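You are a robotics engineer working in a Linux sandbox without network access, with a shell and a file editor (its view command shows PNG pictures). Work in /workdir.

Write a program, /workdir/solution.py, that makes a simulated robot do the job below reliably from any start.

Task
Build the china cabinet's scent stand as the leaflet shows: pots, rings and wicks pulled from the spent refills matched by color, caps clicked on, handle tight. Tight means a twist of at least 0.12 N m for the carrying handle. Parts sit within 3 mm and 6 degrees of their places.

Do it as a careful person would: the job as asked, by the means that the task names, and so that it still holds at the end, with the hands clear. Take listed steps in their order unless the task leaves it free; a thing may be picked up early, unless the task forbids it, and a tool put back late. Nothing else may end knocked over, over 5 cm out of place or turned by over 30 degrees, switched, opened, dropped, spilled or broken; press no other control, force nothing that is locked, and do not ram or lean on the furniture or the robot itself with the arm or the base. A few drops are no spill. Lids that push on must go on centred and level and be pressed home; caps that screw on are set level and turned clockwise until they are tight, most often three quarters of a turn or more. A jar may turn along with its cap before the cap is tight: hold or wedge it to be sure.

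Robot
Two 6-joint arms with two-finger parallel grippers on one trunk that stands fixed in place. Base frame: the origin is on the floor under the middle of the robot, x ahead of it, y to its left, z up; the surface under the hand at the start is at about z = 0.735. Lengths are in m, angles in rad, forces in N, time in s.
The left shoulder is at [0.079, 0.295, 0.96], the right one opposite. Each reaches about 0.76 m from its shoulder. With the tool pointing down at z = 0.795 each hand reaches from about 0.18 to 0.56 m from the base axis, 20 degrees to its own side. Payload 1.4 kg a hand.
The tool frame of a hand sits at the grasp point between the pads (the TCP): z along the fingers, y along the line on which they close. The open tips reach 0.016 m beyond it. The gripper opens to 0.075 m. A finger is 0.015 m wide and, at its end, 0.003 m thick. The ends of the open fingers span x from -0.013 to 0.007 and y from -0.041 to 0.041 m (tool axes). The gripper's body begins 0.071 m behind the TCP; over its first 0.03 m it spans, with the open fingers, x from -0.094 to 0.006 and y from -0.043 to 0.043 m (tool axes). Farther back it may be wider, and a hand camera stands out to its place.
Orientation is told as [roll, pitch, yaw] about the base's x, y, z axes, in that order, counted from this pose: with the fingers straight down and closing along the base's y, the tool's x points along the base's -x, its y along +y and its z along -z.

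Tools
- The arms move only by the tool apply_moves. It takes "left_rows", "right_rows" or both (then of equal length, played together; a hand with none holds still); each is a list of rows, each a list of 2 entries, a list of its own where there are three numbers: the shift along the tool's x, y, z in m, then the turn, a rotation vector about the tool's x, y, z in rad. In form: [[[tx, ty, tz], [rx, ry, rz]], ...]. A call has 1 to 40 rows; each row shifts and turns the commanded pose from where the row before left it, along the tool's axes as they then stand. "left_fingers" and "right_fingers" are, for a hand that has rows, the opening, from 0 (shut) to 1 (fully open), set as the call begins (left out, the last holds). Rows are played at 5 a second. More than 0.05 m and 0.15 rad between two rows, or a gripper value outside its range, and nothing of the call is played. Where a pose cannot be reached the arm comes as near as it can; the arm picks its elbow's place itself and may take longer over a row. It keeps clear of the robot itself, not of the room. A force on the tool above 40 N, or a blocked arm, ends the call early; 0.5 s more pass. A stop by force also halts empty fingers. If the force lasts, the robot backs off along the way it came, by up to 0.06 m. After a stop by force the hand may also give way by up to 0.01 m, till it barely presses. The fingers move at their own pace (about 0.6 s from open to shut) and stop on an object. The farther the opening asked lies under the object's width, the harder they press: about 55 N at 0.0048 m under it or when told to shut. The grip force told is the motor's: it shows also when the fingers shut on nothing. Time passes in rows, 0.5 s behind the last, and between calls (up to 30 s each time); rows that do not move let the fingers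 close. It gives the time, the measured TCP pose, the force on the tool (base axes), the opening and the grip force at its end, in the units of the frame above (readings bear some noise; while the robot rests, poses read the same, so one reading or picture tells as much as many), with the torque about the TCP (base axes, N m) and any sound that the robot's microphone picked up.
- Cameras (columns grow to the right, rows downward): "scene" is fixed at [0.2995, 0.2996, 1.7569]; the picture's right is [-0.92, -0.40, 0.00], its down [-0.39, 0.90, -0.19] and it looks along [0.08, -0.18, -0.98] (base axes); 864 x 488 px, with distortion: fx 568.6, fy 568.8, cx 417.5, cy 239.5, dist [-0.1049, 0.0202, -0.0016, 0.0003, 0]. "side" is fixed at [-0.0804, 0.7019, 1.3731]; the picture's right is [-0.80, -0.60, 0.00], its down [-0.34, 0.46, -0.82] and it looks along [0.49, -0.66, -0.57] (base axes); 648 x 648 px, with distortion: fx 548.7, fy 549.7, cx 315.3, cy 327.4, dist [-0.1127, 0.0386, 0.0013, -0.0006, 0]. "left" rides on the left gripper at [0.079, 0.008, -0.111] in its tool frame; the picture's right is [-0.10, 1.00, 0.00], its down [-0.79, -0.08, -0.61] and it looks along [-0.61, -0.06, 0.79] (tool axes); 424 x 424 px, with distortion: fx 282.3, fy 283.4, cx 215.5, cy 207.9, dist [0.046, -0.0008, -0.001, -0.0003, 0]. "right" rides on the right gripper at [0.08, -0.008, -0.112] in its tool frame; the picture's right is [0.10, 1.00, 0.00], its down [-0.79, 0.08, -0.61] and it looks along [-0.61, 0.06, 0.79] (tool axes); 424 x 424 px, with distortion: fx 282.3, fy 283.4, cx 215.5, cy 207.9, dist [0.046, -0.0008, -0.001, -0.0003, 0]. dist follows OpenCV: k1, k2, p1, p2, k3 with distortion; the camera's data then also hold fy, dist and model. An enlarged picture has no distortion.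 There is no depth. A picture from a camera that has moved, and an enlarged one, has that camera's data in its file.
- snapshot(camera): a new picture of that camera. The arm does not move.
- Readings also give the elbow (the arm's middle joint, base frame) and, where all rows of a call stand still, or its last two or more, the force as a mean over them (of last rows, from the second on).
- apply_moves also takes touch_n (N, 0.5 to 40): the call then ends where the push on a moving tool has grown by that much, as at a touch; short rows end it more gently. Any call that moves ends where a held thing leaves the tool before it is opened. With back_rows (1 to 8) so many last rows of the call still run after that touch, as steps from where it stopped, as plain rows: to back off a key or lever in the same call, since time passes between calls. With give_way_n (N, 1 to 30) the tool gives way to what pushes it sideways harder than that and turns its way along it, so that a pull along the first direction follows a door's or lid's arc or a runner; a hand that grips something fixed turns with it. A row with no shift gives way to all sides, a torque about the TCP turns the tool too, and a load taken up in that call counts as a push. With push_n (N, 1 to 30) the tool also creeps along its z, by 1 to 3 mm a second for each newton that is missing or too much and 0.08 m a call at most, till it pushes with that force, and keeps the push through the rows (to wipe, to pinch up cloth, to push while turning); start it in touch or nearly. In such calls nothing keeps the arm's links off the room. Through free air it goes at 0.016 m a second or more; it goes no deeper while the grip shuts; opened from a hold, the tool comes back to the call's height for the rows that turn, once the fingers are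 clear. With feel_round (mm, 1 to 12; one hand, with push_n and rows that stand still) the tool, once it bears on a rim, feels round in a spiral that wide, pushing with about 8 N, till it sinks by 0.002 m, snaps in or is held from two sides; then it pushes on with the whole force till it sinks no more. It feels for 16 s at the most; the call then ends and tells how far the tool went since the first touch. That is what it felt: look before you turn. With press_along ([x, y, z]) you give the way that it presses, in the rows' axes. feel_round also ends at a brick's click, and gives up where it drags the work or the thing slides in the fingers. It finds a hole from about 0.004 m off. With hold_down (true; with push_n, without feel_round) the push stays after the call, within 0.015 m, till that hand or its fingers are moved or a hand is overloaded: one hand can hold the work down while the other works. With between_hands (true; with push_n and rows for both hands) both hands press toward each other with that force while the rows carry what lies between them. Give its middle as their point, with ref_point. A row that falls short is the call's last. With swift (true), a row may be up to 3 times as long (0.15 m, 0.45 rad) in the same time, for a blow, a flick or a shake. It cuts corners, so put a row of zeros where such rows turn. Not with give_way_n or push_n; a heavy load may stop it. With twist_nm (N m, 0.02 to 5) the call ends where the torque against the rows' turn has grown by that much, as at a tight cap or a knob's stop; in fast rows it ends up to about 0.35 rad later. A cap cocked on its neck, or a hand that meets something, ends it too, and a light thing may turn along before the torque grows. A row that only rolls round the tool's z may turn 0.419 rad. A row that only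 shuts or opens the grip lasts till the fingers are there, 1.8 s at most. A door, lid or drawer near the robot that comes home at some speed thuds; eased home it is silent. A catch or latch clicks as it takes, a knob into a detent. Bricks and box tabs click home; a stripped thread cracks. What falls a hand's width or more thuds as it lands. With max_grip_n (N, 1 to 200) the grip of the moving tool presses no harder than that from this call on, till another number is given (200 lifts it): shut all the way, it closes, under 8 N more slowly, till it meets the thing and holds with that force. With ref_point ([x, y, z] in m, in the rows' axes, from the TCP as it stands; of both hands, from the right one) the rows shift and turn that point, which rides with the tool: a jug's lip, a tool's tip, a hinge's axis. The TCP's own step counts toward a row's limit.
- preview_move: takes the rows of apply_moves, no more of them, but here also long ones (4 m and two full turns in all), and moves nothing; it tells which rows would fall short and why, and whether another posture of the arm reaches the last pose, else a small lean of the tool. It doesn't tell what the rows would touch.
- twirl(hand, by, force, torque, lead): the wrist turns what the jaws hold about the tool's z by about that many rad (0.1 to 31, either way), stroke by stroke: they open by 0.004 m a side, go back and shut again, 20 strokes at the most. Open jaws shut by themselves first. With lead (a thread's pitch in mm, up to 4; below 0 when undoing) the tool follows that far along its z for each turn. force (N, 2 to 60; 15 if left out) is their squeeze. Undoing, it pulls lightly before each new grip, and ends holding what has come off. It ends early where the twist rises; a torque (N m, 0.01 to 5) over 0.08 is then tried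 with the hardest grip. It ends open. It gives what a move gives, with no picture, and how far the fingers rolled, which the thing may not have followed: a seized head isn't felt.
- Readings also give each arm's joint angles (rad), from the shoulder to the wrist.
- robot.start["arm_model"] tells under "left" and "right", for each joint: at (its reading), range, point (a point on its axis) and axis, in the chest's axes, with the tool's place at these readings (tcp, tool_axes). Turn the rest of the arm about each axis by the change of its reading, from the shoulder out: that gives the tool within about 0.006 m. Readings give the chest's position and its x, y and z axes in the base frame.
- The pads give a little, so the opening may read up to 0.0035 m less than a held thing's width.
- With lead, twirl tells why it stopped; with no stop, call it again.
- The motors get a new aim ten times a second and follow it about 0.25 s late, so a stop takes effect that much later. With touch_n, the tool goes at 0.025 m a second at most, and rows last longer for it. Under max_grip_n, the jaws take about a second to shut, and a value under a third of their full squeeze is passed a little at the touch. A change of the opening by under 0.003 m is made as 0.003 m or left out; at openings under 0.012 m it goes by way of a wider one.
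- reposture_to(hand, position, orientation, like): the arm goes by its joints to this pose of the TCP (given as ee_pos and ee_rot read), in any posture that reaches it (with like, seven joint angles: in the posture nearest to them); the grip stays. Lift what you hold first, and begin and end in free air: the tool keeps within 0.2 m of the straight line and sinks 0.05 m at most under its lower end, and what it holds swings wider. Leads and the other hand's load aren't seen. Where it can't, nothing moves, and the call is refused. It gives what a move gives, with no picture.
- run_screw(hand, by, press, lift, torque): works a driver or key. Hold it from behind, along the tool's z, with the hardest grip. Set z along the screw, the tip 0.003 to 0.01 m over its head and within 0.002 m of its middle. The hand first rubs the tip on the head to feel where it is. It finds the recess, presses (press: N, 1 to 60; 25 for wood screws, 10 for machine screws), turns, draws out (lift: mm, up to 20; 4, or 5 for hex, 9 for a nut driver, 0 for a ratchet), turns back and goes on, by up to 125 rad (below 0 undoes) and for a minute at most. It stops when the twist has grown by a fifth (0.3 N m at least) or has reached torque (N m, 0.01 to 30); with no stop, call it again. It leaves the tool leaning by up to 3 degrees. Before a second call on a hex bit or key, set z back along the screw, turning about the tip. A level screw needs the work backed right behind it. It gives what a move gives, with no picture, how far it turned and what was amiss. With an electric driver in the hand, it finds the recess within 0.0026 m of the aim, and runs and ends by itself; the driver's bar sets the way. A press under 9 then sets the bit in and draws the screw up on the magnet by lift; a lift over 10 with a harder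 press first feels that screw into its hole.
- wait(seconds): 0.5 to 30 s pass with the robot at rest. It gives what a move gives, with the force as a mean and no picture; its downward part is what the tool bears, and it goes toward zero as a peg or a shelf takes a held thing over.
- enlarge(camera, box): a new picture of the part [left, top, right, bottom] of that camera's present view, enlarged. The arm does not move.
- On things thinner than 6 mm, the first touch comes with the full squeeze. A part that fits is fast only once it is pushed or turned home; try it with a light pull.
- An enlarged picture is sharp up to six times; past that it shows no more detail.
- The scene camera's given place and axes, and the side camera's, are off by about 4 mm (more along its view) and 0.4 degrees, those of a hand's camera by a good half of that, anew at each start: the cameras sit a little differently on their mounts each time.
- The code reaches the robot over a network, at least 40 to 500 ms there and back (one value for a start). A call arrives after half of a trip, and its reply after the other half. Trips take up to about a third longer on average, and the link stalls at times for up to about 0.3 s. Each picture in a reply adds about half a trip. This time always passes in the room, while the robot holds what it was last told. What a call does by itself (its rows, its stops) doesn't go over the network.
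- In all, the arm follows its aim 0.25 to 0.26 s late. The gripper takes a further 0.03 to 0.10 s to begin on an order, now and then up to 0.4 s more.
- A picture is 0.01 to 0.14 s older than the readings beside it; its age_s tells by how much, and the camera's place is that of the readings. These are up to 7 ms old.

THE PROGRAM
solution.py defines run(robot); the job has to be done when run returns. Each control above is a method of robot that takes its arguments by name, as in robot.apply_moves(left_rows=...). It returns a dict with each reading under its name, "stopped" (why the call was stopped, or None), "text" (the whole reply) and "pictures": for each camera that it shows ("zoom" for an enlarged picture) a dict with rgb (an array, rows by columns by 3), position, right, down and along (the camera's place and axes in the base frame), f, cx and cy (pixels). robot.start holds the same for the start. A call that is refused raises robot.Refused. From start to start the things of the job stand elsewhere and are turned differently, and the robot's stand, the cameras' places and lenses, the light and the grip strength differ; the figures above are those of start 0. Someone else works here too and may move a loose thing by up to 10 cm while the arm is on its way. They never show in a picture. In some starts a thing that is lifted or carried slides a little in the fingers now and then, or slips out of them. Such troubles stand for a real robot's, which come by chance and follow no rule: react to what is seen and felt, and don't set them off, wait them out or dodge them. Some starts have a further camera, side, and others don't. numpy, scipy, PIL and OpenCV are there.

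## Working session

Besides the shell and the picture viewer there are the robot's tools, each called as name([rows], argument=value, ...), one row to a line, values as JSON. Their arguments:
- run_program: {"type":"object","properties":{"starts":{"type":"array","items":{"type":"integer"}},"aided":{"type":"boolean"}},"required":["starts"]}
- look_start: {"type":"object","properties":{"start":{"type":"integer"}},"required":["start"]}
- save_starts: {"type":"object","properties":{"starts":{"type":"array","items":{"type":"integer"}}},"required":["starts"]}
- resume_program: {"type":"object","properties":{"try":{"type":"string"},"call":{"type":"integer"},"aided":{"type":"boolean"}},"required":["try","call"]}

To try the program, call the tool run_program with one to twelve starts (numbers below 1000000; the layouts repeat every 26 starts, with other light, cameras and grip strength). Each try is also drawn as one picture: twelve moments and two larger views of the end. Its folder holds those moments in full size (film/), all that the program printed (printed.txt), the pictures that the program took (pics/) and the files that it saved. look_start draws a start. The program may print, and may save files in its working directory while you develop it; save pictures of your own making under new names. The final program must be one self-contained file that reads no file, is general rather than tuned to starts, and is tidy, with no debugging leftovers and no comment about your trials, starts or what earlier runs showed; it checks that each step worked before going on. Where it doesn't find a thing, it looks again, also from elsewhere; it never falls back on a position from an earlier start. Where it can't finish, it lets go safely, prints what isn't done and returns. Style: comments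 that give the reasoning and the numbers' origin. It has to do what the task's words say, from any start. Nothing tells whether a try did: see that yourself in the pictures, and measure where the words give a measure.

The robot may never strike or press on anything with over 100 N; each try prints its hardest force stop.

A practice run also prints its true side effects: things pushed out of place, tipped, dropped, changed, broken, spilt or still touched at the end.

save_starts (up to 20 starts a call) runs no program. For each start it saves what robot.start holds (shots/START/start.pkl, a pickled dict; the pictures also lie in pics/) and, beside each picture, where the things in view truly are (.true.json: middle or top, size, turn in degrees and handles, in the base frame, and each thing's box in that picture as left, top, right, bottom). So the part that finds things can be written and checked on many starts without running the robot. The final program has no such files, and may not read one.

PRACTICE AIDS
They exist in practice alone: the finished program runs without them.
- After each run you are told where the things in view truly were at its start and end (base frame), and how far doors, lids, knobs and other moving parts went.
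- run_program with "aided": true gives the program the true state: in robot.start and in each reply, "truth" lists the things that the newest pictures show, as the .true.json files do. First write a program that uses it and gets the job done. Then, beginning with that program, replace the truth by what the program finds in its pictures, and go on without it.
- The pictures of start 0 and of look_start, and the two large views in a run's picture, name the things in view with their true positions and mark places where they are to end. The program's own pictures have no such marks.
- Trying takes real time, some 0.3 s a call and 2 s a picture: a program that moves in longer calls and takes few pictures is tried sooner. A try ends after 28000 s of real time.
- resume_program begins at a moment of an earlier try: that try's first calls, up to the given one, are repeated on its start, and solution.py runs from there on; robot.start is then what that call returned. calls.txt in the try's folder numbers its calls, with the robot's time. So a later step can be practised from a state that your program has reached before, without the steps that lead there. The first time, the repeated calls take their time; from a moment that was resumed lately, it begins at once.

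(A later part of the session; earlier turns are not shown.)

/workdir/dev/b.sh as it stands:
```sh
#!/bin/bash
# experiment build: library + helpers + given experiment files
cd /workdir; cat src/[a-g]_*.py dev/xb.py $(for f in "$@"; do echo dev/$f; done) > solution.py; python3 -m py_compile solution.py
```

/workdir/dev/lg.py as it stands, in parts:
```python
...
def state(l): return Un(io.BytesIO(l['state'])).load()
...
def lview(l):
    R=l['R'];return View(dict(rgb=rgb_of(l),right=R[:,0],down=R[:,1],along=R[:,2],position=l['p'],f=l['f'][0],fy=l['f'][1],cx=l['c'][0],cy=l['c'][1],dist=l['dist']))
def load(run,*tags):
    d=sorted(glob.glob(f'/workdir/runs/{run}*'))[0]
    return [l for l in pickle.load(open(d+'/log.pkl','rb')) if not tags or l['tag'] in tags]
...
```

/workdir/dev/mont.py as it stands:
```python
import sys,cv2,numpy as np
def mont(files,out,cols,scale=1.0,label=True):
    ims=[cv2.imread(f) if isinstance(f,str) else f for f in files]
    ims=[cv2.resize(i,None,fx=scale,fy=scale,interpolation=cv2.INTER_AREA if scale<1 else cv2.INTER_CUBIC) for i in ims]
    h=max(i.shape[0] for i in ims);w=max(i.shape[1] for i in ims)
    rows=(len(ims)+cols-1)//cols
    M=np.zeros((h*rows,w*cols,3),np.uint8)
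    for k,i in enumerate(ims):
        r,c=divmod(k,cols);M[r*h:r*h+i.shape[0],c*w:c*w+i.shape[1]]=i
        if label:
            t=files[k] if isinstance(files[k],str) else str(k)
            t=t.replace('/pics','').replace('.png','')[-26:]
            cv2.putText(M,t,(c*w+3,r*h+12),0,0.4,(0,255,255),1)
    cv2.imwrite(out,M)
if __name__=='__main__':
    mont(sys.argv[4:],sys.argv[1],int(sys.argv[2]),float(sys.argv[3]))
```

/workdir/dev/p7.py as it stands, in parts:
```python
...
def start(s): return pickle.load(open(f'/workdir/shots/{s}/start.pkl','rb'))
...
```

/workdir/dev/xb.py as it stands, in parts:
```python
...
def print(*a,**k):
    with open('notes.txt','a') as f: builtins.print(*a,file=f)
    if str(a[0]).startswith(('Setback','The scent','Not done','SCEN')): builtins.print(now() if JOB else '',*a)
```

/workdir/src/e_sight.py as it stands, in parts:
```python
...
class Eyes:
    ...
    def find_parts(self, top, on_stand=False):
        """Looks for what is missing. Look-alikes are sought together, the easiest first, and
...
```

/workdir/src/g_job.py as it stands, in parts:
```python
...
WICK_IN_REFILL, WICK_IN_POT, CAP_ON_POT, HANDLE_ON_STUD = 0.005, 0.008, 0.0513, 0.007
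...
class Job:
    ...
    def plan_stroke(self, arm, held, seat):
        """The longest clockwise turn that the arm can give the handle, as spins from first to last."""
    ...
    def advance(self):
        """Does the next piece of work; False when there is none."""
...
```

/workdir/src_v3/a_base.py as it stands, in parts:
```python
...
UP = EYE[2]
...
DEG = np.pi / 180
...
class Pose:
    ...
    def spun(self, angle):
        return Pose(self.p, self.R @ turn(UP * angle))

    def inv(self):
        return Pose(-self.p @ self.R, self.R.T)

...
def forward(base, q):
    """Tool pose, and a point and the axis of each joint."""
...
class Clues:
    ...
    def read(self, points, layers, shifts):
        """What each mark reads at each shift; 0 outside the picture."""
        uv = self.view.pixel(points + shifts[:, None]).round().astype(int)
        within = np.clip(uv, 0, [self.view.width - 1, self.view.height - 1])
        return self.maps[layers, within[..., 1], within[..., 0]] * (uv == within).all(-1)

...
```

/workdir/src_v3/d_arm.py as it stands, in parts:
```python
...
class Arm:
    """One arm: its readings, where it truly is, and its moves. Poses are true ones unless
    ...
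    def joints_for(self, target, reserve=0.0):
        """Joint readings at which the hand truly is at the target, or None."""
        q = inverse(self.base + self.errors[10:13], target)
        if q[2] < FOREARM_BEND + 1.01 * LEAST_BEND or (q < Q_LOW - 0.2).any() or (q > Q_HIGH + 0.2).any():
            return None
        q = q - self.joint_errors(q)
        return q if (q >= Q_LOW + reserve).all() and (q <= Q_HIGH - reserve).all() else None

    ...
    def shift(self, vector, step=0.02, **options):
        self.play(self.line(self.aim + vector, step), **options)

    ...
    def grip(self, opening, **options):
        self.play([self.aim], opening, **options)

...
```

run_program(starts=[117,126,115,104,105,107,108,110], aided=true)

```text
start 117: the program ran to its end; ended at 1341 s after 837 calls; force stops 0; side effects: none; picture: runs/028_start117/film.png
truly, at the start (base frame, m): yellow scent pot middle [0.424, -0.086, 0.773], turned -57.0 degrees; yellow wick middle [0.465, 0.282, 0.788], turned -99.0 degrees; purple scent pot middle [0.494, 0.173, 0.773], turned 171.0 degrees; purple wick middle [0.465, -0.188, 0.788], turned -93.0 degrees; red scent pot middle [0.533, -0.108, 0.773], turned -36.0 degrees; red wick middle [0.54, 0.377, 0.788], turned -87.0 degrees; green scent pot middle [0.561, 0.198, 0.773], turned -177.0 degrees; green wick middle [0.54, -0.283, 0.788], turned -81.0 degrees; pierced cap middle [0.645, 0.177, 0.764], turned 0.0 degrees; pierced cap middle [0.608, -0.085, 0.759], turned -8.0 degrees; pierced cap middle [0.598, 0.268, 0.759], turned -177.0 degrees; pierced cap middle [0.62, -0.226, 0.759], turned 164.0 degrees; carrying handle middle [0.665, 0.047, 0.808], turned 0.0 degrees; lemon refill bottle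 middle [0.465, 0.282, 0.773], turned -99.0 degrees; cherry refill bottle middle [0.54, 0.377, 0.773], turned -87.0 degrees; pine refill bottle middle [0.54, -0.283, 0.773], turned -81.0 degrees
truly, at the end (base frame, m): yellow scent pot middle [0.575, 0.09, 0.789], turned -35.0 degrees; yellow wick middle [0.575, 0.091, 0.807], turned -136.0 degrees; purple scent pot middle [0.575, 0.005, 0.789], turned 145.0 degrees; purple wick middle [0.574, 0.004, 0.807], turned -112.0 degrees; red scent pot middle [0.491, 0.092, 0.789], turned -25.0 degrees; red wick middle [0.492, 0.092, 0.807], turned -130.0 degrees; green scent pot middle [0.489, 0.006, 0.789], turned 157.0 degrees; green wick middle [0.489, 0.006, 0.807], turned -43.0 degrees; pierced cap middle [0.575, 0.09, 0.832], turned -13.0 degrees; pierced cap middle [0.489, 0.006, 0.832], turned -151.0 degrees; pierced cap middle [0.575, 0.005, 0.832], turned 113.0 degrees; pierced cap middle [0.491, 0.092, 0.832], turned 95.0 degrees; carrying handle middle [0.532, 0.048, 0.827], turned 17.0 degrees; lemon refill bottle middle [0.476, 0.281, 0.773], turned -108.0 degrees; cherry refill bottle middle [0.539, 0.377, 0.773], turned -89.0 degrees
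[ 252 t  391 r  652 c  77] Setback: the stand is not where it was.
[ 777 t 1199 r 2006 c 226] Setback: the left arm stopped: out of reach.
[ 780 t 1203 r 2012 c 228] Setback: the left arm stopped: out of reach.
[ 837 t 1340 r 2289 c 235] The scent stand is built.

start 126: the program ran to its end; ended at 1152 s after 665 calls; force stops 0; side effects: none; picture: runs/028_start126/film.png
truly, at the start (base frame, m): yellow scent pot middle [0.303, -0.055, 0.773], turned 137.0 degrees; yellow wick middle [0.365, 0.332, 0.788], turned -99.0 degrees; purple scent pot middle [0.335, 0.265, 0.773], turned -146.0 degrees; purple wick middle [0.365, -0.138, 0.788], turned -93.0 degrees; red scent pot middle [0.42, -0.019, 0.773], turned -92.0 degrees; red wick middle [0.44, 0.427, 0.788], turned -87.0 degrees; green scent pot middle [0.492, 0.276, 0.773], turned 179.0 degrees; green wick middle [0.44, -0.233, 0.788], turned -81.0 degrees; pierced cap middle [0.545, 0.227, 0.764], turned 0.0 degrees; pierced cap middle [0.555, -0.053, 0.759], turned -127.0 degrees; pierced cap middle [0.545, 0.302, 0.764], turned 0.0 degrees; pierced cap middle [0.627, -0.112, 0.756], turned -48.0 degrees; carrying handle middle [0.565, 0.097, 0.808], turned 0.0 degrees; lilac refill bottle middle [0.365, -0.138, 0.773], turned -93.0 degrees; pine refill bottle middle [0.44, -0.233, 0.773], turned -81.0 degrees; lemon refill bottle middle [0.365, 0.332, 0.773], turned -99.0 degrees
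truly, at the end (base frame, m): yellow scent pot middle [0.474, 0.14, 0.789], turned 162.0 degrees; yellow wick middle [0.474, 0.14, 0.807], turned -124.0 degrees; purple scent pot middle [0.474, 0.054, 0.789], turned -169.0 degrees; purple wick middle [0.474, 0.054, 0.807], turned -66.0 degrees; red scent pot middle [0.388, 0.141, 0.789], turned -80.0 degrees; red wick middle [0.387, 0.141, 0.807], turned -137.0 degrees; green scent pot middle [0.387, 0.053, 0.789], turned 143.0 degrees; green wick middle [0.387, 0.053, 0.807], turned -45.0 degrees; pierced cap middle [0.474, 0.054, 0.832], turned -24.0 degrees; pierced cap middle [0.388, 0.141, 0.832], turned -30.0 degrees; pierced cap middle [0.474, 0.14, 0.832], turned -12.0 degrees; pierced cap middle [0.387, 0.053, 0.832], turned 53.0 degrees; carrying handle middle [0.43, 0.097, 0.827], turned 78.0 degrees; lemon refill bottle middle [0.366, 0.332, 0.773], turned -100.0 degrees; cherry refill bottle middle [0.441, 0.426, 0.773], turned -87.0 degrees; pine refill bottle middle [0.443, -0.23, 0.773], turned -81.0 degrees
[ 665 t 1150 r 1866 c 166] The scent stand is built.

start 115: the program ran to its end; ended at 1014 s after 614 calls; force stops 0; side effects: none; picture: runs/028_start115/film.png
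truly, at the start (base frame, m): yellow scent pot middle [0.319, -0.052, 0.773], turned 56.0 degrees; yellow wick middle [0.365, 0.332, 0.788], turned -99.0 degrees; purple scent pot middle [0.363, 0.24, 0.773], turned 77.0 degrees; purple wick middle [0.365, -0.138, 0.788], turned -93.0 degrees; red scent pot middle [0.443, -0.023, 0.773], turned -30.0 degrees; red wick middle [0.44, 0.427, 0.788], turned -87.0 degrees; green scent pot middle [0.462, 0.282, 0.773], turned 43.0 degrees; green wick middle [0.44, -0.233, 0.788], turned -81.0 degrees; pierced cap middle [0.606, 0.265, 0.759], turned 45.0 degrees; pierced cap middle [0.607, -0.052, 0.759], turned 38.0 degrees; pierced cap middle [0.601, 0.35, 0.759], turned 99.0 degrees; pierced cap middle [0.588, -0.11, 0.759], turned 159.0 degrees; carrying handle middle [0.565, 0.097, 0.808], turned 0.0 degrees; lemon refill bottle middle [0.365, 0.332, 0.773], turned -99.0 degrees; cherry refill bottle middle [0.44, 0.427, 0.773], turned -87.0 degrees; pine refill bottle middle [0.44, -0.233, 0.773], turned -81.0 degrees
truly, at the end (base frame, m): yellow scent pot middle [0.473, 0.139, 0.789], turned 92.0 degrees; yellow wick middle [0.473, 0.14, 0.807], turned -135.0 degrees; purple scent pot middle [0.473, 0.053, 0.789], turned 52.0 degrees; purple wick middle [0.473, 0.053, 0.807], turned -62.0 degrees; red scent pot middle [0.387, 0.14, 0.789], turned -31.0 degrees; red wick middle [0.386, 0.141, 0.807], turned -137.0 degrees; green scent pot middle [0.386, 0.054, 0.789], turned 6.0 degrees; green wick middle [0.387, 0.053, 0.807], turned -49.0 degrees; pierced cap middle [0.473, 0.053, 0.832], turned 84.0 degrees; pierced cap middle [0.672, 0.055, 0.751], turned 64.0 degrees; pierced cap middle [0.473, 0.139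, 0.832], turned 96.0 degrees; pierced cap middle [0.387, 0.14, 0.832], turned 24.0 degrees; carrying handle middle [0.565, 0.097, 0.808], turned 0.0 degrees; lemon refill bottle middle [0.362, 0.335, 0.773], turned -99.0 degrees; cherry refill bottle middle [0.442, 0.426, 0.773], turned -83.0 degrees; pine refill bottle middle [0.442, -0.231, 0.773], turned -86.0 degrees
[ 570 t  950 r 1556 c 182] Setback: the left arm stopped: stopped in row 4 (left hand): the held thing left the tool; the commanded pose is now the measured one.
[ 578 t  961 r 1575 c 186] Setback: the cap is out of reach.
[ 582 t  967 r 1587 c 190] Setback: the cap is out of reach.
[ 586 t  972 r 1597 c 194] Setback: the cap is out of reach.
[ 590 t  978 r 1611 c 199] Setback: the cap is out of reach.
[ 594 t  984 r 1620 c 203] Setback: the cap is out of reach.
[ 598 t  990 r 1632 c 207] Setback: the cap is out of reach.
[ 602 t  996 r 1643 c 212] Setback: the cap is out of reach.
[ 606 t 1002 r 1652 c 216] Setback: the cap is out of reach.
[ 610 t 1008 r 1660 c 220] Setback: the cap is out of reach.
[ 614 t 1013 r 1667 c 223] Not done: green cap, handle

start 104: the program ran to its end; ended at 1595 s after 864 calls; force stops 0; side effects: none; picture: runs/028_start104/film.png
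truly, at the start (base frame, m): yellow scent pot middle [0.294, -0.001, 0.773], turned -42.0 degrees; yellow wick middle [0.365, 0.382, 0.788], turned -99.0 degrees; purple scent pot middle [0.35, 0.292, 0.773], turned -90.0 degrees; purple wick middle [0.365, -0.088, 0.788], turned -93.0 degrees; red scent pot middle [0.404, 0.016, 0.773], turned -54.0 degrees; red wick middle [0.44, 0.477, 0.788], turned -87.0 degrees; green scent pot middle [0.417, 0.305, 0.773], turned 102.0 degrees; green wick middle [0.44, -0.183, 0.788], turned -81.0 degrees; pierced cap middle [0.497, 0.281, 0.759], turned 100.0 degrees; pierced cap middle [0.505, -0.007, 0.759], turned -8.0 degrees; pierced cap middle [0.541, 0.37, 0.759], turned -106.0 degrees; pierced cap middle [0.476, -0.076, 0.759], turned 26.0 degrees; carrying handle middle [0.565, 0.147, 0.808], turned 0.0 degrees; marble scent stand middle [0.43, 0.147, 0.758], turned -90.0 degrees; lemon refill bottle middle [0.365, 0.382, 0.773], turned -99.0 degrees; grey baize board middle [0.45, 0.147, 0.745], turned -90.0 degrees
truly, at the end (base frame, m): yellow scent pot middle [0.474, 0.19, 0.789], turned -6.0 degrees; yellow wick middle [0.475, 0.189, 0.807], turned -125.0 degrees; purple scent pot middle [0.474, 0.104, 0.789], turned -115.0 degrees; purple wick middle [0.474, 0.104, 0.807], turned -71.0 degrees; red scent pot middle [0.388, 0.189, 0.789], turned -41.0 degrees; red wick middle [0.388, 0.189, 0.807], turned -144.0 degrees; green scent pot middle [0.387, 0.104, 0.789], turned 67.0 degrees; green wick middle [0.386, 0.104, 0.807], turned -39.0 degrees; pierced cap middle [0.474, 0.19, 0.832], turned 66.0 degrees; pierced cap middle [0.387, 0.104, 0.832], turned 132.0 degrees; pierced cap middle [0.388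, 0.189, 0.832], turned 78.0 degrees; pierced cap middle [0.474, 0.104, 0.832], turned 54.0 degrees; carrying handle middle [0.43, 0.147, 0.827], turned 73.0 degrees; lemon refill bottle middle [0.365, 0.38, 0.773], turned -98.0 degrees; cherry refill bottle middle [0.442, 0.477, 0.773], turned -87.0 degrees; pine refill bottle middle [0.442, -0.181, 0.773], turned -84.0 degrees
[ 522 t  946 r 1513 c 155] Setback: the left arm stopped: out of reach.
[ 534 t  963 r 1533 c 161] Setback: the left arm stopped: out of reach.
[ 546 t  981 r 1560 c 168] Setback: the left arm stopped: out of reach.
[ 558 t  999 r 1586 c 174] Setback: the left arm stopped: out of reach.
[ 864 t 1591 r 2528 c 267] The scent stand is built.

start 105: the program ran to its end; ended at 1360 s after 883 calls; force stops 0; side effects: none; picture: runs/028_start105/film.png
truly, at the start (base frame, m): yellow scent pot middle [0.33, -0.066, 0.773], turned 96.0 degrees; yellow wick middle [0.365, 0.332, 0.788], turned -99.0 degrees; purple scent pot middle [0.315, 0.22, 0.773], turned -9.0 degrees; purple wick middle [0.365, -0.138, 0.788], turned -93.0 degrees; red scent pot middle [0.481, -0.059, 0.773], turned -56.0 degrees; red wick middle [0.44, 0.427, 0.788], turned -87.0 degrees; green scent pot middle [0.41, 0.246, 0.773], turned 2.0 degrees; green wick middle [0.44, -0.233, 0.788], turned -81.0 degrees; pierced cap middle [0.524, 0.226, 0.759], turned 46.0 degrees; pierced cap middle [0.573, 0.023, 0.759], turned -27.0 degrees; pierced cap middle [0.496, 0.289, 0.759], turned 0.0 degrees; pierced cap middle [0.574, -0.09, 0.759], turned 27.0 degrees; carrying handle middle [0.565, 0.097, 0.808], turned 0.0 degrees; lemon refill bottle middle [0.365, 0.332, 0.773], turned -99.0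 degrees; lilac refill bottle middle [0.365, -0.138, 0.773], turned -93.0 degrees; marble scent stand middle [0.43, 0.097, 0.758], turned -90.0 degrees
truly, at the end (base frame, m): yellow scent pot middle [0.472, 0.14, 0.789], turned 132.0 degrees; yellow wick middle [0.473, 0.141, 0.807], turned -135.0 degrees; purple scent pot middle [0.473, 0.054, 0.789], turned -33.0 degrees; purple wick middle [0.473, 0.054, 0.807], turned -62.0 degrees; red scent pot middle [0.387, 0.14, 0.789], turned -15.0 degrees; red wick middle [0.387, 0.141, 0.807], turned -135.0 degrees; green scent pot middle [0.388, 0.055, 0.789], turned -22.0 degrees; green wick middle [0.389, 0.055, 0.807], turned -51.0 degrees; pierced cap middle [0.473, 0.054, 0.832], turned 54.0 degrees; pierced cap middle [0.388, 0.055, 0.832], turned -66.0 degrees; pierced cap middle [0.472, 0.14, 0.832], turned -114.0 degrees; pierced cap middle [0.387, 0.14, 0.832], turned 54.0 degrees; carrying handle middle [0.43, 0.097, 0.827], turned 78.0 degrees; lemon refill bottle middle [0.366, 0.333, 0.773], turned -97.0 degrees; cherry refill bottle middle [0.442, 0.428, 0.773], turned -85.0 degrees; pine refill bottle middle [0.441, -0.233, 0.773], turned -81.0 degrees
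[ 111 t  171 r  257 c  45] Setback: the left arm stopped: stopped in row 6 (left hand): the held thing left the tool; the commanded pose is now the measured one.
[ 410 t  612 r 1014 c 121] Setback: the left arm stopped: out of reach.
[ 412 t  614 r 1017 c 121] Setback: the left arm stopped: out of reach.
[ 883 t 1359 r 2206 c 277] The scent stand is built.

start 107: the program ran to its end; ended at 1306 s after 787 calls; force stops 0; side effects: none; picture: runs/028_start107/film.png
truly, at the start (base frame, m): yellow scent pot middle [0.302, -0.106, 0.773], turned 21.0 degrees; yellow wick middle [0.365, 0.282, 0.788], turned -99.0 degrees; purple scent pot middle [0.334, 0.217, 0.773], turned 163.0 degrees; purple wick middle [0.365, -0.188, 0.788], turned -93.0 degrees; red scent pot middle [0.416, -0.08, 0.773], turned -4.0 degrees; red wick middle [0.44, 0.377, 0.788], turned -87.0 degrees; green scent pot middle [0.412, 0.165, 0.773], turned -172.0 degrees; green wick middle [0.44, -0.283, 0.788], turned -81.0 degrees; pierced cap middle [0.578, 0.201, 0.759], turned -76.0 degrees; pierced cap middle [0.54, -0.054, 0.759], turned 157.0 degrees; pierced cap middle [0.489, 0.239, 0.759], turned -86.0 degrees; pierced cap middle [0.579, -0.19, 0.759], turned 61.0 degrees; carrying handle middle [0.565, 0.047, 0.808], turned 0.0 degrees; lemon refill bottle middle [0.365, 0.282, 0.773], turned -99.0 degrees; marble scent stand middle [0.43, 0.047, 0.758], turned -90.0 degrees; lilac refill bottle middle [0.365, -0.188, 0.773], turned -93.0 degrees
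truly, at the end (base frame, m): yellow scent pot middle [0.475, 0.09, 0.789], turned 57.0 degrees; yellow wick middle [0.474, 0.091, 0.807], turned -128.0 degrees; purple scent pot middle [0.474, 0.005, 0.789], turned 139.0 degrees; purple wick middle [0.473, 0.004, 0.807], turned -80.0 degrees; red scent pot middle [0.389, 0.09, 0.789], turned -4.0 degrees; red wick middle [0.39, 0.091, 0.807], turned -130.0 degrees; green scent pot middle [0.388, 0.004, 0.789], turned 175.0 degrees; green wick middle [0.388, 0.004, 0.807], turned -33.0 degrees; pierced cap middle [0.474, 0.005, 0.832], turned 137.0 degrees; pierced cap middle [0.388, 0.004, 0.832], turned 53.0 degrees; pierced cap middle [0.475, 0.09, 0.832], turned 161.0 degrees; pierced cap middle [0.389, 0.09, 0.832], turned 59.0 degrees; carrying handle middle [0.431, 0.047, 0.827], turned 72.0 degrees; lemon refill bottle middle [0.365, 0.284, 0.773], turned -101.0 degrees; cherry refill bottle middle [0.443, 0.376, 0.773], turned -89.0 degrees; pine refill bottle middle [0.443, -0.283, 0.773], turned -78.0 degrees
[ 102 t  161 r  239 c  35] Setback: the red pot is not where it was.
[ 787 t 1305 r 2111 c 220] The scent stand is built.

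start 108: the program ran to its end; ended at 1315 s after 788 calls; force stops 0; side effects: none; picture: runs/028_start108/film.png
truly, at the start (base frame, m): yellow scent pot middle [0.347, -0.167, 0.773], turned -90.0 degrees; yellow wick middle [0.365, 0.232, 0.788], turned -99.0 degrees; purple scent pot middle [0.35, 0.142, 0.773], turned -90.0 degrees; purple wick middle [0.365, -0.238, 0.788], turned -93.0 degrees; red scent pot middle [0.498, -0.141, 0.773], turned -35.0 degrees; red wick middle [0.44, 0.327, 0.788], turned -87.0 degrees; green scent pot middle [0.475, 0.125, 0.773], turned 172.0 degrees; green wick middle [0.44, -0.333, 0.788], turned -81.0 degrees; pierced cap middle [0.545, 0.127, 0.764], turned 0.0 degrees; pierced cap middle [0.561, -0.058, 0.759], turned -113.0 degrees; pierced cap middle [0.645, 0.126, 0.751], turned -42.0 degrees; pierced cap middle [0.524, -0.216, 0.759], turned -69.0 degrees; carrying handle middle [0.565, -0.003, 0.808], turned 0.0 degrees; lilac refill bottle middle [0.365, -0.238, 0.773], turned -93.0 degrees; pine refill bottle middle [0.44, -0.333, 0.773], turned -81.0 degrees; cherry refill bottle middle [0.44, 0.327, 0.773], turned -87.0 degrees
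truly, at the end (base frame, m): yellow scent pot middle [0.474, 0.04, 0.789], turned -66.0 degrees; yellow wick middle [0.474, 0.041, 0.807], turned -121.0 degrees; purple scent pot middle [0.474, -0.046, 0.789], turned -114.0 degrees; purple wick middle [0.473, -0.047, 0.807], turned -79.0 degrees; red scent pot middle [0.388, 0.04, 0.789], turned -12.0 degrees; red wick middle [0.388, 0.041, 0.807], turned -117.0 degrees; green scent pot middle [0.388, -0.046, 0.789], turned 148.0 degrees; green wick middle [0.388, -0.046, 0.807], turned -35.0 degrees; pierced cap middle [0.474, 0.04, 0.832], turned -13.0 degrees; pierced cap middle [0.388, 0.04, 0.832], turned -72.0 degrees; pierced cap middle [0.388, -0.046, 0.832], turned -78.0 degrees; pierced cap middle [0.474, -0.046, 0.832], turned 71.0 degrees; carrying handle middle [0.43, -0.003, 0.827], turned 63.0 degrees; lilac refill bottle middle [0.365, -0.238, 0.773], turned -96.0 degrees; pine refill bottle middle [0.441, -0.331, 0.773], turned -72.0 degrees; lemon refill bottle middle [0.364, 0.233, 0.773], turned -96.0 degrees
[ 444 t  707 r 1212 c 136] Setback: the cap is not where it was.
[ 688 t 1118 r 1833 c 235] Setback: the right arm stopped: stopped in row 1 (right hand): the held thing left the tool; the commanded pose is now the measured one.
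[ 788 t 1314 r 2196 c 244] The scent stand is built.

start 110: the program ran to its end; ended at 1204 s after 744 calls; force stops 0; side effects: none; picture: runs/028_start110/film.png
truly, at the start (base frame, m): yellow scent pot middle [0.35, -0.048, 0.773], turned -90.0 degrees; yellow wick middle [0.365, 0.332, 0.788], turned -99.0 degrees; purple scent pot middle [0.39, 0.245, 0.773], turned -166.0 degrees; purple wick middle [0.365, -0.138, 0.788], turned -93.0 degrees; red scent pot middle [0.419, -0.048, 0.773], turned -139.0 degrees; red wick middle [0.44, 0.427, 0.788], turned -87.0 degrees; green scent pot middle [0.48, 0.233, 0.773], turned 30.0 degrees; green wick middle [0.44, -0.233, 0.788], turned -81.0 degrees; pierced cap middle [0.545, 0.227, 0.764], turned 0.0 degrees; pierced cap middle [0.563, -0.051, 0.759], turned 91.0 degrees; pierced cap middle [0.588, 0.303, 0.759], turned 159.0 degrees; pierced cap middle [0.56, -0.184, 0.759], turned -1.0 degrees; carrying handle middle [0.565, 0.097, 0.808], turned 0.0 degrees; marble scent stand middle [0.43, 0.097, 0.758], turned -90.0 degrees; lemon refill bottle middle [0.365, 0.332, 0.773], turned -99.0 degrees; grey baize board middle [0.45, 0.097, 0.745], turned -90.0 degrees
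truly, at the end (base frame, m): yellow scent pot middle [0.473, 0.14, 0.789], turned -66.0 degrees; yellow wick middle [0.474, 0.14, 0.807], turned -124.0 degrees; purple scent pot middle [0.473, 0.054, 0.789], turned 170.0 degrees; purple wick middle [0.473, 0.055, 0.807], turned -69.0 degrees; red scent pot middle [0.387, 0.14, 0.789], turned -127.0 degrees; red wick middle [0.387, 0.141, 0.807], turned -135.0 degrees; green scent pot middle [0.387, 0.054, 0.789], turned -6.0 degrees; green wick middle [0.386, 0.053, 0.807], turned -52.0 degrees; pierced cap middle [0.473, 0.14, 0.832], turned -12.0 degrees; pierced cap middle [0.387, 0.054, 0.832], turned 30.0 degrees; pierced cap middle [0.387, 0.14, 0.832], turned 42.0 degrees; pierced cap middle [0.473, 0.054, 0.832], turned 72.0 degrees; carrying handle middle [0.43, 0.097, 0.827], turned 67.0 degrees; lemon refill bottle middle [0.366, 0.333, 0.773], turned -98.0 degrees; cherry refill bottle middle [0.44, 0.427, 0.773], turned -87.0 degrees; pine refill bottle middle [0.442, -0.23, 0.773], turned -81.0 degrees
[ 744 t 1202 r 1975 c 218] The scent stand is built.
```

```bash
cd /workdir; for s in 115 117 108; do echo "== $s"; grep -B7 -A3 Setback runs/028_start$s/notes.txt | grep -v "check stand" | cut -c1-170 | head -$([ $s = 115 ] && echo 12 || echo 40); done
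```

```text
== 115
[ 552 t  918 r 1515 c 174] press 12.0 lag [-21.  11. -27.] F [ 0.2  0.6 14.1] False
[ 553 t  919 r 1517 c 174] press 16.0 lag [-29.  15. -34.] F [ 0.5 -0.4 18.3] True
[ 560 t  927 r 1532 c 177] survey loose 6 built 11 missing []
[ 560 t  927 r 1535 c 179] plan cap left cost 0.6 at [ 0.6038 -0.0524  0.7594] rest [0.4777 0.252  0.7631]
[ 563 t  939 r 1548 c 182]   close left cap  score 0.77 share 0.78/205 moved [-2.1  0.2  1.4] [-0.5  2.4 -3.3] est-true [-5.3 -0.2  1.8] tilt 88.7/89 yaw 132/38.0
[ 569 t  949 r 1554 c 182] clasp left cap lean 41 w 0.0309
Setback: the left arm stopped: stopped in row 4 (left hand): the held thing left the tool; the commanded pose is now the measured one.
[ 578 t  961 r 1572 c 185] survey loose 6 built 11 missing []
Setback: the cap is out of reach.
[ 582 t  967 r 1586 c 189] survey loose 6 built 11 missing []
Setback: the cap is out of reach.
[ 586 t  972 r 1595 c 194] survey loose 6 built 11 missing []
== 117
[ 238 t  359 r  605 c  75] clasp right purple refill lean 39 w 0.0053
[ 240 t  361 r  610 c  76]   close right purple refill held score 0.91 share 0.67/126 moved [-2.8 -0.5  1.3] [ 0.4 -1.2  0. ] est-true [1.3 5.7 0.8] tilt 1.9/1 yaw -166/-
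[ 242 t  366 r  618 c  76]   close right purple refill held score 0.92 share 0.65/125 moved [ 0.2  0.7 -0.3] [1.1 0.7 0.3] est-true [2.  9.2 1. ] tilt 15.5/11 yaw -87/-18
[ 245 t  373 r  629 c  77]   close left purple refill  score 0.90 share 0.57/82 moved [ -0.5 -12.1   4.1] [-0.7  0.9  0.3] est-true [ 1.5 -2.8  5.1] tilt 14.8/11 yaw -83/
[ 248 t  376 r  634 c  77] clasp left purple refill lean 75 w 0.0385
[ 249 t  380 r  640 c  77] pull ['heard: pop'] w 0.0053
[ 252 t  391 r  652 c  77]   stand right FAILED
Setback: the stand is not where it was.
[ 262 t  402 r  687 c  85] survey loose 8 built 5 missing []
[ 264 t  416 r  712 c  86]   stand right moved [-1.2  2.8  1.5]
--
[ 753 t 1155 r 1914 c 226]   stand left moved [-0.3 -0.2 -0.3]
[ 759 t 1160 r 1921 c 226] above left handle lean 27 miss [-0.4 -0.1 11.5]
[ 763 t 1163 r 1928 c 226] lowered handle height 0.8 miss [-1.4  0.2]
[ 764 t 1168 r 1942 c 226] stroke turned 90 stops 0 T [-0.12 -0.34 -0.01]
[ 768 t 1178 r 1963 c 226] stroke turned 199 stops 0 T [-0.18 -0.53  0.04]
[ 772 t 1188 r 1983 c 226] stroke turned 307 stops 0 T [-0.02 -0.25  0.06]
[ 776 t 1198 r 2003 c 226] stroke turned 415 stops 0 T [ 0.24 -0.34  0.1 ]
Setback: the left arm stopped: out of reach.
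Setback: the left arm stopped: out of reach.
[ 786 t 1211 r 2025 c 232] survey loose 4 built 13 missing []
[ 789 t 1220 r 2033 c 232]   stand left moved [1.1 2.1 0.2]
== 108
[ 430 t  683 r 1155 c 119] press 12.0 lag [-31.  19. -48.] F [-0.7  1.2 11.7] False
[ 431 t  685 r 1158 c 119] press 16.0 lag [-42.  25. -59.] F [-0.5  0.9 15.8] True
[ 440 t  694 r 1182 c 125] survey loose 8 built 9 missing []
[ 440 t  694 r 1183 c 126] plan cap right cost 1.5 at [ 0.5175 -0.2131  0.7594] rest [ 0.4413 -0.1526  0.7644]
[ 443 t  707 r 1196 c 130]   close right cap  score 0.82 share 0.57/228 moved [-1.8 -1.5 -2.9] [ 2.2 -2.3 -8.8] est-true [-7.3  1.5 -2.5] tilt 91.0/90 yaw -69/-152.0
[ 444 t  707 r 1212 c 136]   close right cap  score 0.74 share 0.51/229 moved [-2.1 -1.1 -1.7] [ 6.8  5.2 -8. ] est-true [-7.6  1.8 -1.3] tilt 98.4/90 yaw -68/-152.0
Setback: the cap is not where it was.
[ 454 t  726 r 1236 c 143] survey loose 8 built 9 missing []
[ 454 t  726 r 1245 c 152] plan cap right cost 1.7 at [ 0.5175 -0.2141  0.7594] rest [ 0.3222 -0.1561  0.7637]
--
[ 667 t 1089 r 1791 c 232] press 12.0 lag [-10.  14. -45.] F [ 0.6 -0.3 13.4] False
[ 668 t 1090 r 1794 c 232] press 16.0 lag [-15.  19. -55.] F [-2.4  2.9 15.5] True
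[ 677 t 1099 r 1813 c 234] survey loose 5 built 12 missing []
[ 677 t 1099 r 1813 c 235] plan handle right cost 0.2 at [ 0.56   -0.0019  0.808 ] rest None
[ 680 t 1109 r 1820 c 235]   close right handle  score 0.85 share 0.70/180 moved [-3.3 -0.  -0.3] [ 0.3 -0.1 -0. ] est-true [-8.2  1.  -0.3] tilt 0.3/0 yaw -105/0.0
[ 686 t 1115 r 1827 c 235] clasp right handle lean 33 w 0.0277
Setback: the right arm stopped: stopped in row 1 (right hand): the held thing left the tool; the commanded pose is now the measured one.
[ 698 t 1128 r 1852 c 238] survey loose 5 built 12 missing []
[ 698 t 1128 r 1852 c 238] plan handle right cost 0.2 at [ 0.5597 -0.0016  0.808 ] rest None
```

```bash
cd /workdir; for s in 104 105 107; do echo "== $s"; grep -B4 -A1 Setback runs/028_start$s/notes.txt | grep -v "check stand" | cut -c1-170 | head -24; done
```

```text
== 104
[ 512 t  926 r 1487 c 148] down right cap [ 0.3312 -0.0288  0.7593]
[ 520 t  933 r 1508 c 155] survey loose 8 built 9 missing []
[ 520 t  933 r 1509 c 155] plan cap left cost 1.8 at [ 0.3244 -0.0103  0.7594] rest [0.4751 0.295  0.7691]
Setback: the left arm stopped: out of reach.
[ 532 t  950 r 1528 c 161] survey loose 8 built 9 missing []
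[ 532 t  950 r 1529 c 161] plan cap left cost 1.8 at [ 0.3254 -0.0113  0.7594] rest [0.4751 0.295  0.7691]
Setback: the left arm stopped: out of reach.
[ 544 t  968 r 1555 c 167] survey loose 8 built 9 missing []
[ 544 t  968 r 1556 c 168] plan cap left cost 1.8 at [ 0.3254 -0.0113  0.7594] rest [0.4751 0.295  0.7691]
Setback: the left arm stopped: out of reach.
[ 556 t  985 r 1580 c 174] survey loose 8 built 9 missing []
[ 556 t  985 r 1582 c 174] plan cap left cost 1.8 at [ 0.3254 -0.0113  0.7594] rest [0.4751 0.295  0.7691]
Setback: the left arm stopped: out of reach.
== 105
[ 103 t  147 r  236 c  44] survey loose 11 built 2 missing []
[ 103 t  147 r  237 c  44] plan red pot left cost 0.0 at [ 0.4773 -0.0652  0.7732] rest None
[ 106 t  163 r  245 c  45]   close left red pot  score 0.84 share 0.85/223 moved [-1.4 -1.  -0.5] [-0.  -0.1  0. ] est-true [-5.1 -7.1 -0.3] tilt 0.1/0 yaw 180/-56.0
[ 109 t  167 r  250 c  45] clasp left red pot lean 20 w 0.0413
Setback: the left arm stopped: stopped in row 6 (left hand): the held thing left the tool; the commanded pose is now the measured one.
--
[ 402 t  592 r  985 c 121]   close right green refill held score 0.95 share 0.76/113 moved [ 0.1 -0.8  0.4] [ 0.1 -0.1  0. ] est-true [-4.2 -8.   0.8] tilt 15.0/12 yaw -8
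[ 405 t  599 r  994 c 121]   close left green refill  score 0.93 share 0.67/82 moved [-2.9  1.9  0.8] [-0.8 -0.4 -0.1] est-true [-7.2 -6.1  1.6] tilt 14.2/12 yaw -91/-4.0
[ 408 t  603 r  999 c 121] clasp left green refill lean 75 w 0.0406
[ 409 t  607 r 1005 c 121] pull ['heard: pop'] w 0.0056
Setback: the left arm stopped: out of reach.
Setback: the left arm stopped: out of reach.
[ 415 t  620 r 1026 c 122]   stand right moved [0.2 0.4 0.1]
== 107
[  99 t  149 r  229 c  35] survey loose 11 built 2 missing []
[  99 t  149 r  230 c  35] plan red pot right cost 0.0 at [ 0.4122 -0.0793  0.7732] rest None
[ 102 t  161 r  239 c  35]   close right red pot  score 0.14 share 0.14/222 moved [ 1.7  2.8 -0.8] [-0.   0.3  0. ] est-true [ 88.  -20.5  -0.7] tilt 0.3/0 yaw 5/-15.0
Setback: the red pot is not where it was.
```

```bash
cd /workdir; cat > dev/q30.py <<'EOF'
exec(open('/workdir/dev/lg.py').read())
S=pickle.load(open('/workdir/shots/0/start.pkl','rb'));print(S['arm_model']['left']['range'])
l=[l for l in load('028_start104','top') if l['n']==520][0]
eyes,=state(l);top=lview(l);eyes.find_parts(top)
job=Job.__new__(Job);job.room,job.arms,job.eyes=eyes.room,eyes.arms,eyes
def follow(arm,way,pace=1):
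    print(arm.name);print(np.c_[way,[forward(arm.base,q)[0].p for q in way]].round(2));pickle.dump(way,open('/tmp/way.pkl','wb'));raise SystemExit
Arm.follow=follow;Arm.grip=lambda *a:None
print([a.q for a in job.arms])
job.stale=False;job.advance()
EOF
python3 dev/q30.py; sed -n 519,526p runs/028_start104/calls.txt
```

```text
[[-2.58309, 3.01942], [-1.53589, 2.05949], [0.0, 0.0], [0.03491, 3.05433], [-1.53589, 1.53589], [0.03491, 3.10669], [-2.05949, 2.05949]]
[array([ 0.998 , -0.246 ,  2.101 ,  1.196 ,  0.0018, -0.    ]), array([-1.    , -0.25  ,  2.098 ,  1.201 ,  0.0022,  0.002 ])]
left
[[ 1.   -0.25  2.1  ...  0.16  0.46  0.96]
 [ 0.99 -0.26  2.11 ...  0.16  0.45  0.96]
 [ 0.98 -0.27  2.13 ...  0.16  0.44  0.96]
 ...
 [-0.62  0.3   2.52 ...  0.31  0.04  0.8 ]
 [-0.62  0.31  2.51 ...  0.32  0.04  0.8 ]
 [-0.62  0.33  2.51 ...  0.32  0.04  0.8 ]]
519 935.5 s enlarge
520 936.0 s enlarge
521 943.8 s apply_moves
522 945.8 s apply_moves
523 947.1 s wait
524 948.4 s apply_moves
525 950.4 s apply_moves
526 950.8 s snapshot
```

```bash
cd /workdir; python3 - <<'EOF'
exec(open('/workdir/dev/lg.py').read())
np.set_printoptions(threshold=100000)
way=pickle.load(open('/tmp/way.pkl','rb'));base=np.array([.06,.3,.96])
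print(len(way));print(np.c_[way,[forward(base,q)[0].p for q in way]].round(2)[::6])
EOF
grep -rn "out of reach" runs/*/printed.txt | grep -v Setback | head -3 | cut -c1-600; grep -n -A8 "^\[ 558" runs/028_start104/notes.txt | cut -c1-150
```

```text
115
[[ 1.   -0.25  2.1   1.2   0.   -0.    0.16  0.46  0.96]
 [ 0.93 -0.32  2.17  1.24  0.03  0.01  0.16  0.42  0.96]
 [ 0.87 -0.39  2.25  1.29  0.05  0.02  0.15  0.39  0.95]
 [ 0.8  -0.46  2.32  1.34  0.07  0.03  0.14  0.36  0.95]
 [ 0.69 -0.5   2.39  1.32  0.11  0.05  0.14  0.34  0.94]
 [ 0.57 -0.48  2.42  1.23  0.14  0.08  0.15  0.34  0.92]
 [ 0.46 -0.45  2.45  1.12  0.18  0.1   0.17  0.33  0.91]
 [ 0.35 -0.41  2.47  1.01  0.21  0.12  0.19  0.32  0.9 ]
 [ 0.25 -0.37  2.49  0.89  0.24  0.14  0.22  0.31  0.89]
 [ 0.15 -0.32  2.5   0.77  0.27  0.16  0.24  0.29  0.88]
 [ 0.04 -0.28  2.51  0.65  0.3   0.18  0.26  0.27  0.87]
 [-0.06 -0.23  2.52  0.54  0.32  0.2   0.27  0.24  0.86]
 [-0.16 -0.19  2.53  0.42  0.35  0.22  0.28  0.22  0.86]
 [-0.26 -0.14  2.54  0.3   0.38  0.24  0.29  0.19  0.85]
 [-0.35 -0.09  2.55  0.18  0.41  0.26  0.29  0.15  0.85]
 [-0.44 -0.03  2.56  0.05  0.43  0.29  0.3   0.12  0.84]
 [-0.53  0.03  2.56 -0.07  0.46  0.32  0.29  0.09  0.83]
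 [-0.59  0.11  2.56 -0.2   0.48  0.36  0.29  0.07  0.83]
 [-0.6   0.22  2.53 -0.32  0.5   0.42  0.31  0.05  0.81]
 [-0.62  0.33  2.51 -0.44  0.51  0.48  0.32  0.04  0.8 ]]
runs/013_start5/printed.txt:28:pull t 149.8 p [0.363  0.0295 1.0648] lag [-1.7 -2.1  5.2] F [-4.1  1.9 -4.4] T [ 0.01 -0.08  0.01] w 0.0053 53.8 | left hand out of reach, approached as far as the arm can: row 1 (row 1: joint 4 at its end (1 is at the shoulder); short by 0.006 m and 0.0 rad)
runs/013_start5/printed.txt:30:pull t 151.3 p [0.3633 0.0299 1.0649] lag [-2.  -2.5 11.1] F [-3.7  2.7 -4.6] T [ 0.01 -0.09  0.01] w 0.0053 53.8 | left hand out of reach, approached as far as the arm can: row 1 (row 1: joint 4 at its end (1 is at the shoulder); short by 0.004 m and 0.0 rad)
runs/013_start5/printed.txt:32:pull t 152.8 p [0.3625 0.0295 1.0657] lag [-1.2 -2.1 16.3] F [ 3.5 -2.5  2.8] T [ 0.05 -0.02  0.  ] w 0.0053 54.1 | left hand out of reach, approached as far as the arm can: row 1 (row 1: joint 4 at its end (1 is at the shoulder); short by 0.005 m and 0.0 rad)
```

```bash
cd /workdir; cat > dev/q31.py <<'EOF'
exec(open('/workdir/dev/lg.py').read())
np.set_printoptions(threshold=100000)
l=[l for l in load('028_start105','stand') if l['n']==415][0]
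eyes,arm=state(l);print([(a.name,a.q,a.parked) for a in eyes.arms])
l=[l for l in load('028_start105','close') if l['n']==405][0]
eyes,arm,*_=state(l);print([(a.name,a.q,a.parked) for a in eyes.arms])
l=[l for l in load('028_start117','stand') if l['n']==753][0]
eyes,arm=state(l);print([(a.name,a.q,a.parked) for a in eyes.arms])
job=Job.__new__(Job);job.room,job.arms,job.eyes=eyes.room,eyes.arms,eyes
seat=job.room.stand+UP*HANDLE_ON_STUD
spins=job.plan_stroke(arm,arm.held,seat)
for s in spins: print(round(s/DEG),arm.joints_for(seat.spun(s)@arm.held.inv()))
EOF
python3 dev/q31.py; sed -n 405,416p runs/028_start105/calls.txt; sed -n 772,781p runs/028_start117/calls.txt
```

```text
[('left', array([ 0.998 , -0.243 ,  2.094 ,  1.119 ,  0.8428,  0.405 ]), np.True_), ('right', array([ 0.822 ,  0.724 ,  1.107 ,  0.997 , -0.0368,  0.031 ]), np.False_)]
[('left', array([-0.602 ,  0.222 ,  2.461 , -0.646 ,  0.9548,  0.3   ]), np.False_), ('right', array([ 0.546 , -0.026 ,  1.963 ,  0.887 , -0.5048, -0.892 ]), np.False_)]
[('left', array([-0.531 ,  0.93  ,  0.841 ,  1.002 , -0.2862, -0.578 ]), np.False_), ('right', array([-0.99  , -0.255 ,  2.1   ,  1.206 ,  0.0022,  0.012 ]), np.True_)]
42 [-0.5558  1.0866  0.5698  1.2555 -0.4294 -1.0199]
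36 [-0.5515  1.0246  0.6922  1.1521 -0.3997 -0.9067]
30 [-0.5466  0.9801  0.7796  1.0704 -0.3656 -0.7956]
24 [-0.541   0.9459  0.8467  1.0033 -0.3275 -0.6867]
18 [-0.535   0.9192  0.8992  0.9481 -0.286  -0.5799]
12 [-0.5285  0.8985  0.9398  0.9036 -0.2415 -0.475 ]
6 [-0.5216  0.883   0.9703  0.8691 -0.1947 -0.3719]
0 [-0.5145  0.8722  0.9916  0.8441 -0.1461 -0.2702]
-6 [-0.5072  0.8658  1.0044  0.8285 -0.0962 -0.1694]
-12 [-0.4998  0.8635  1.009   0.8219 -0.0456 -0.0693]
-18 [-0.4924  0.8654  1.0056  0.8244  0.0052  0.0307]
-24 [-0.4851  0.8713  0.9941  0.8361  0.0555  0.1309]
-30 [-0.4781  0.8815  0.9742  0.8569  0.105   0.2318]
-36 [-0.4713  0.8963  0.9453  0.8871  0.1529  0.3338]
-42 [-0.465   0.9161  0.9067  0.9273  0.1988  0.4371]
-48 [-0.4591  0.9416  0.8567  0.9779  0.2421  0.5422]
-54 [-0.4537  0.9741  0.793   1.0401  0.2822  0.6492]
-60 [-0.4489  1.016   0.7106  1.1162  0.3188  0.7583]
-66 [-0.4448  1.0731  0.598   1.2118  0.3513  0.8695]
405 599.1 s enlarge
406 600.3 s apply_moves
407 601.5 s apply_moves
408 603.1 s apply_moves
409 606.7 s apply_moves
410 611.9 s apply_moves
411 612.9 s wait
412 613.7 s apply_moves
413 616.3 s apply_moves
414 619.5 s apply_moves
415 619.5 s snapshot
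416 620.0 s enlarge
772 1187.6 s apply_moves
773 1188.5 s apply_moves
774 1192.0 s apply_moves
775 1193.6 s apply_moves
776 1197.5 s apply_moves
777 1198.9 s apply_moves
778 1199.9 s wait
779 1201.1 s apply_moves
780 1203.4 s apply_moves
781 1211.2 s apply_moves
```

```bash
cd /workdir; cp /tmp/way.pkl dev/way104.pkl; cat > dev/e32.py <<'EOF'
def main(robot):
    P=builtins.print
    job=Job(robot);a,b=job.arms
    for arm in job.arms: arm.follow(np.linspace(arm.q,arm.rest,30))
    def attempt(tag,way):
        try: a.follow(way);P(tag,'ok',a.q)
        except Trouble as e: P(tag,a.q,[l for l in a.reply['text'].split('\n') if 'reach' in l or 'stop' in l])
    way=pickle.load(open('/workdir/dev/way104.pkl','rb'))
    attempt('104',way)
    a.shift(UP*0.1);attempt('back',np.linspace(a.q,a.rest,30))
    q=np.array([-0.602,0.222,2.461,-0.646,0.9548,0.3])
    attempt('to105',np.linspace(a.q,q+[0,-.2,0,0,0,0],30))
    attempt('105',np.linspace(a.q,np.r_[a.rest[:3],.187,q[4:]],30))
    attempt('back',np.linspace(a.q,a.rest,30))
    for e in (.6,.5,.45,.4,.37):
        attempt(f'elbow {e}',np.linspace(a.q,[-0.4448,.9,e,1.2118,0.3513,0.8695],30))
        try: a.grip(0.04)
        except Trouble: P('grip',[l for l in a.reply['text'].split('\n') if 'reach' in l or 'stop' in l])
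EOF
dev/b.sh e32.py
```

```text
(no output)
```

run_program(starts=[0], aided=true)

```text
start 0: the program ran to its end; ended at 47 s after 18 calls; force stops 0; side effects: none; picture: runs/029_start0/film.png
truly, at the start (base frame, m): yellow scent pot middle [0.294, -0.001, 0.773], turned -42.0 degrees; yellow wick middle [0.365, 0.382, 0.788], turned -99.0 degrees; purple scent pot middle [0.35, 0.292, 0.773], turned -90.0 degrees; purple wick middle [0.365, -0.088, 0.788], turned -93.0 degrees; red scent pot middle [0.404, 0.016, 0.773], turned -54.0 degrees; red wick middle [0.44, 0.477, 0.788], turned -87.0 degrees; green scent pot middle [0.417, 0.305, 0.773], turned 102.0 degrees; green wick middle [0.44, -0.183, 0.788], turned -81.0 degrees; pierced cap middle [0.497, 0.281, 0.759], turned 100.0 degrees; pierced cap middle [0.505, -0.007, 0.759], turned -8.0 degrees; pierced cap middle [0.541, 0.37, 0.759], turned -106.0 degrees; pierced cap middle [0.476, -0.076, 0.759], turned 26.0 degrees; carrying handle middle [0.565, 0.147, 0.808], turned 0.0 degrees; marble scent stand middle [0.43, 0.147, 0.758], turned -90.0 degrees; lemon refill bottle middle [0.365, 0.382, 0.773], turned -99.0 degrees; lilac refill bottle middle [0.365, -0.088, 0.773], turned -93.0 degrees
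truly, at the end (base frame, m): yellow scent pot middle [0.294, -0.001, 0.773], turned -42.0 degrees; yellow wick middle [0.365, 0.382, 0.788], turned -99.0 degrees; purple scent pot middle [0.35, 0.292, 0.773], turned -90.0 degrees; purple wick middle [0.365, -0.088, 0.788], turned -93.0 degrees; red scent pot middle [0.404, 0.016, 0.773], turned -54.0 degrees; red wick middle [0.44, 0.477, 0.788], turned -87.0 degrees; green scent pot middle [0.417, 0.305, 0.773], turned 102.0 degrees; green wick middle [0.44, -0.183, 0.788], turned -81.0 degrees; pierced cap middle [0.497, 0.281, 0.759], turned 100.0 degrees; pierced cap middle [0.505, -0.007, 0.759], turned -8.0 degrees; pierced cap middle [0.541, 0.37, 0.759], turned -106.0 degrees; pierced cap middle [0.476, -0.076, 0.759], turned 26.0 degrees; carrying handle middle [0.565, 0.147, 0.808], turned 0.0 degrees; marble scent stand middle [0.43, 0.147, 0.758], turned -90.0 degrees; scent stand leaflet middle [0.801, 0.142, 0.868], turned -92.0 degrees; grey baize board middle [0.45, 0.147, 0.745], turned -90.0 degrees
104 [ 0.813  -0.449   2.304   1.346   0.0718  0.04  ] ["left hand out of reach, approached as far as the arm can: row 5 (row 5: the arm would meet the robot's body; short by 0.023 m and 0.122 rad)"]
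back ok [ 0.997  -0.258   2.107   1.196   0.0018  0.002 ]
to105 ok [-0.604   0.023   2.464  -0.658   0.9478  0.293 ]
105 ok [ 0.997  -0.25    2.11    0.183   0.9528  0.305 ]
back ok [ 1.002  -0.257   2.112   1.19    0.0048  0.007 ]
elbow 0.6 ok [-0.449   0.895   0.609   1.206   0.3438  0.866 ]
elbow 0.5 ok [-0.449   0.895   0.522   1.199   0.3478  0.869 ]
elbow 0.45 ok [-0.45    0.894   0.476   1.196   0.3458  0.867 ]
elbow 0.4 ok [-0.449   0.887   0.435   1.194   0.3488  0.869 ]
elbow 0.37 ok [-0.45    0.866   0.447   1.168   0.3478  0.869 ]
```

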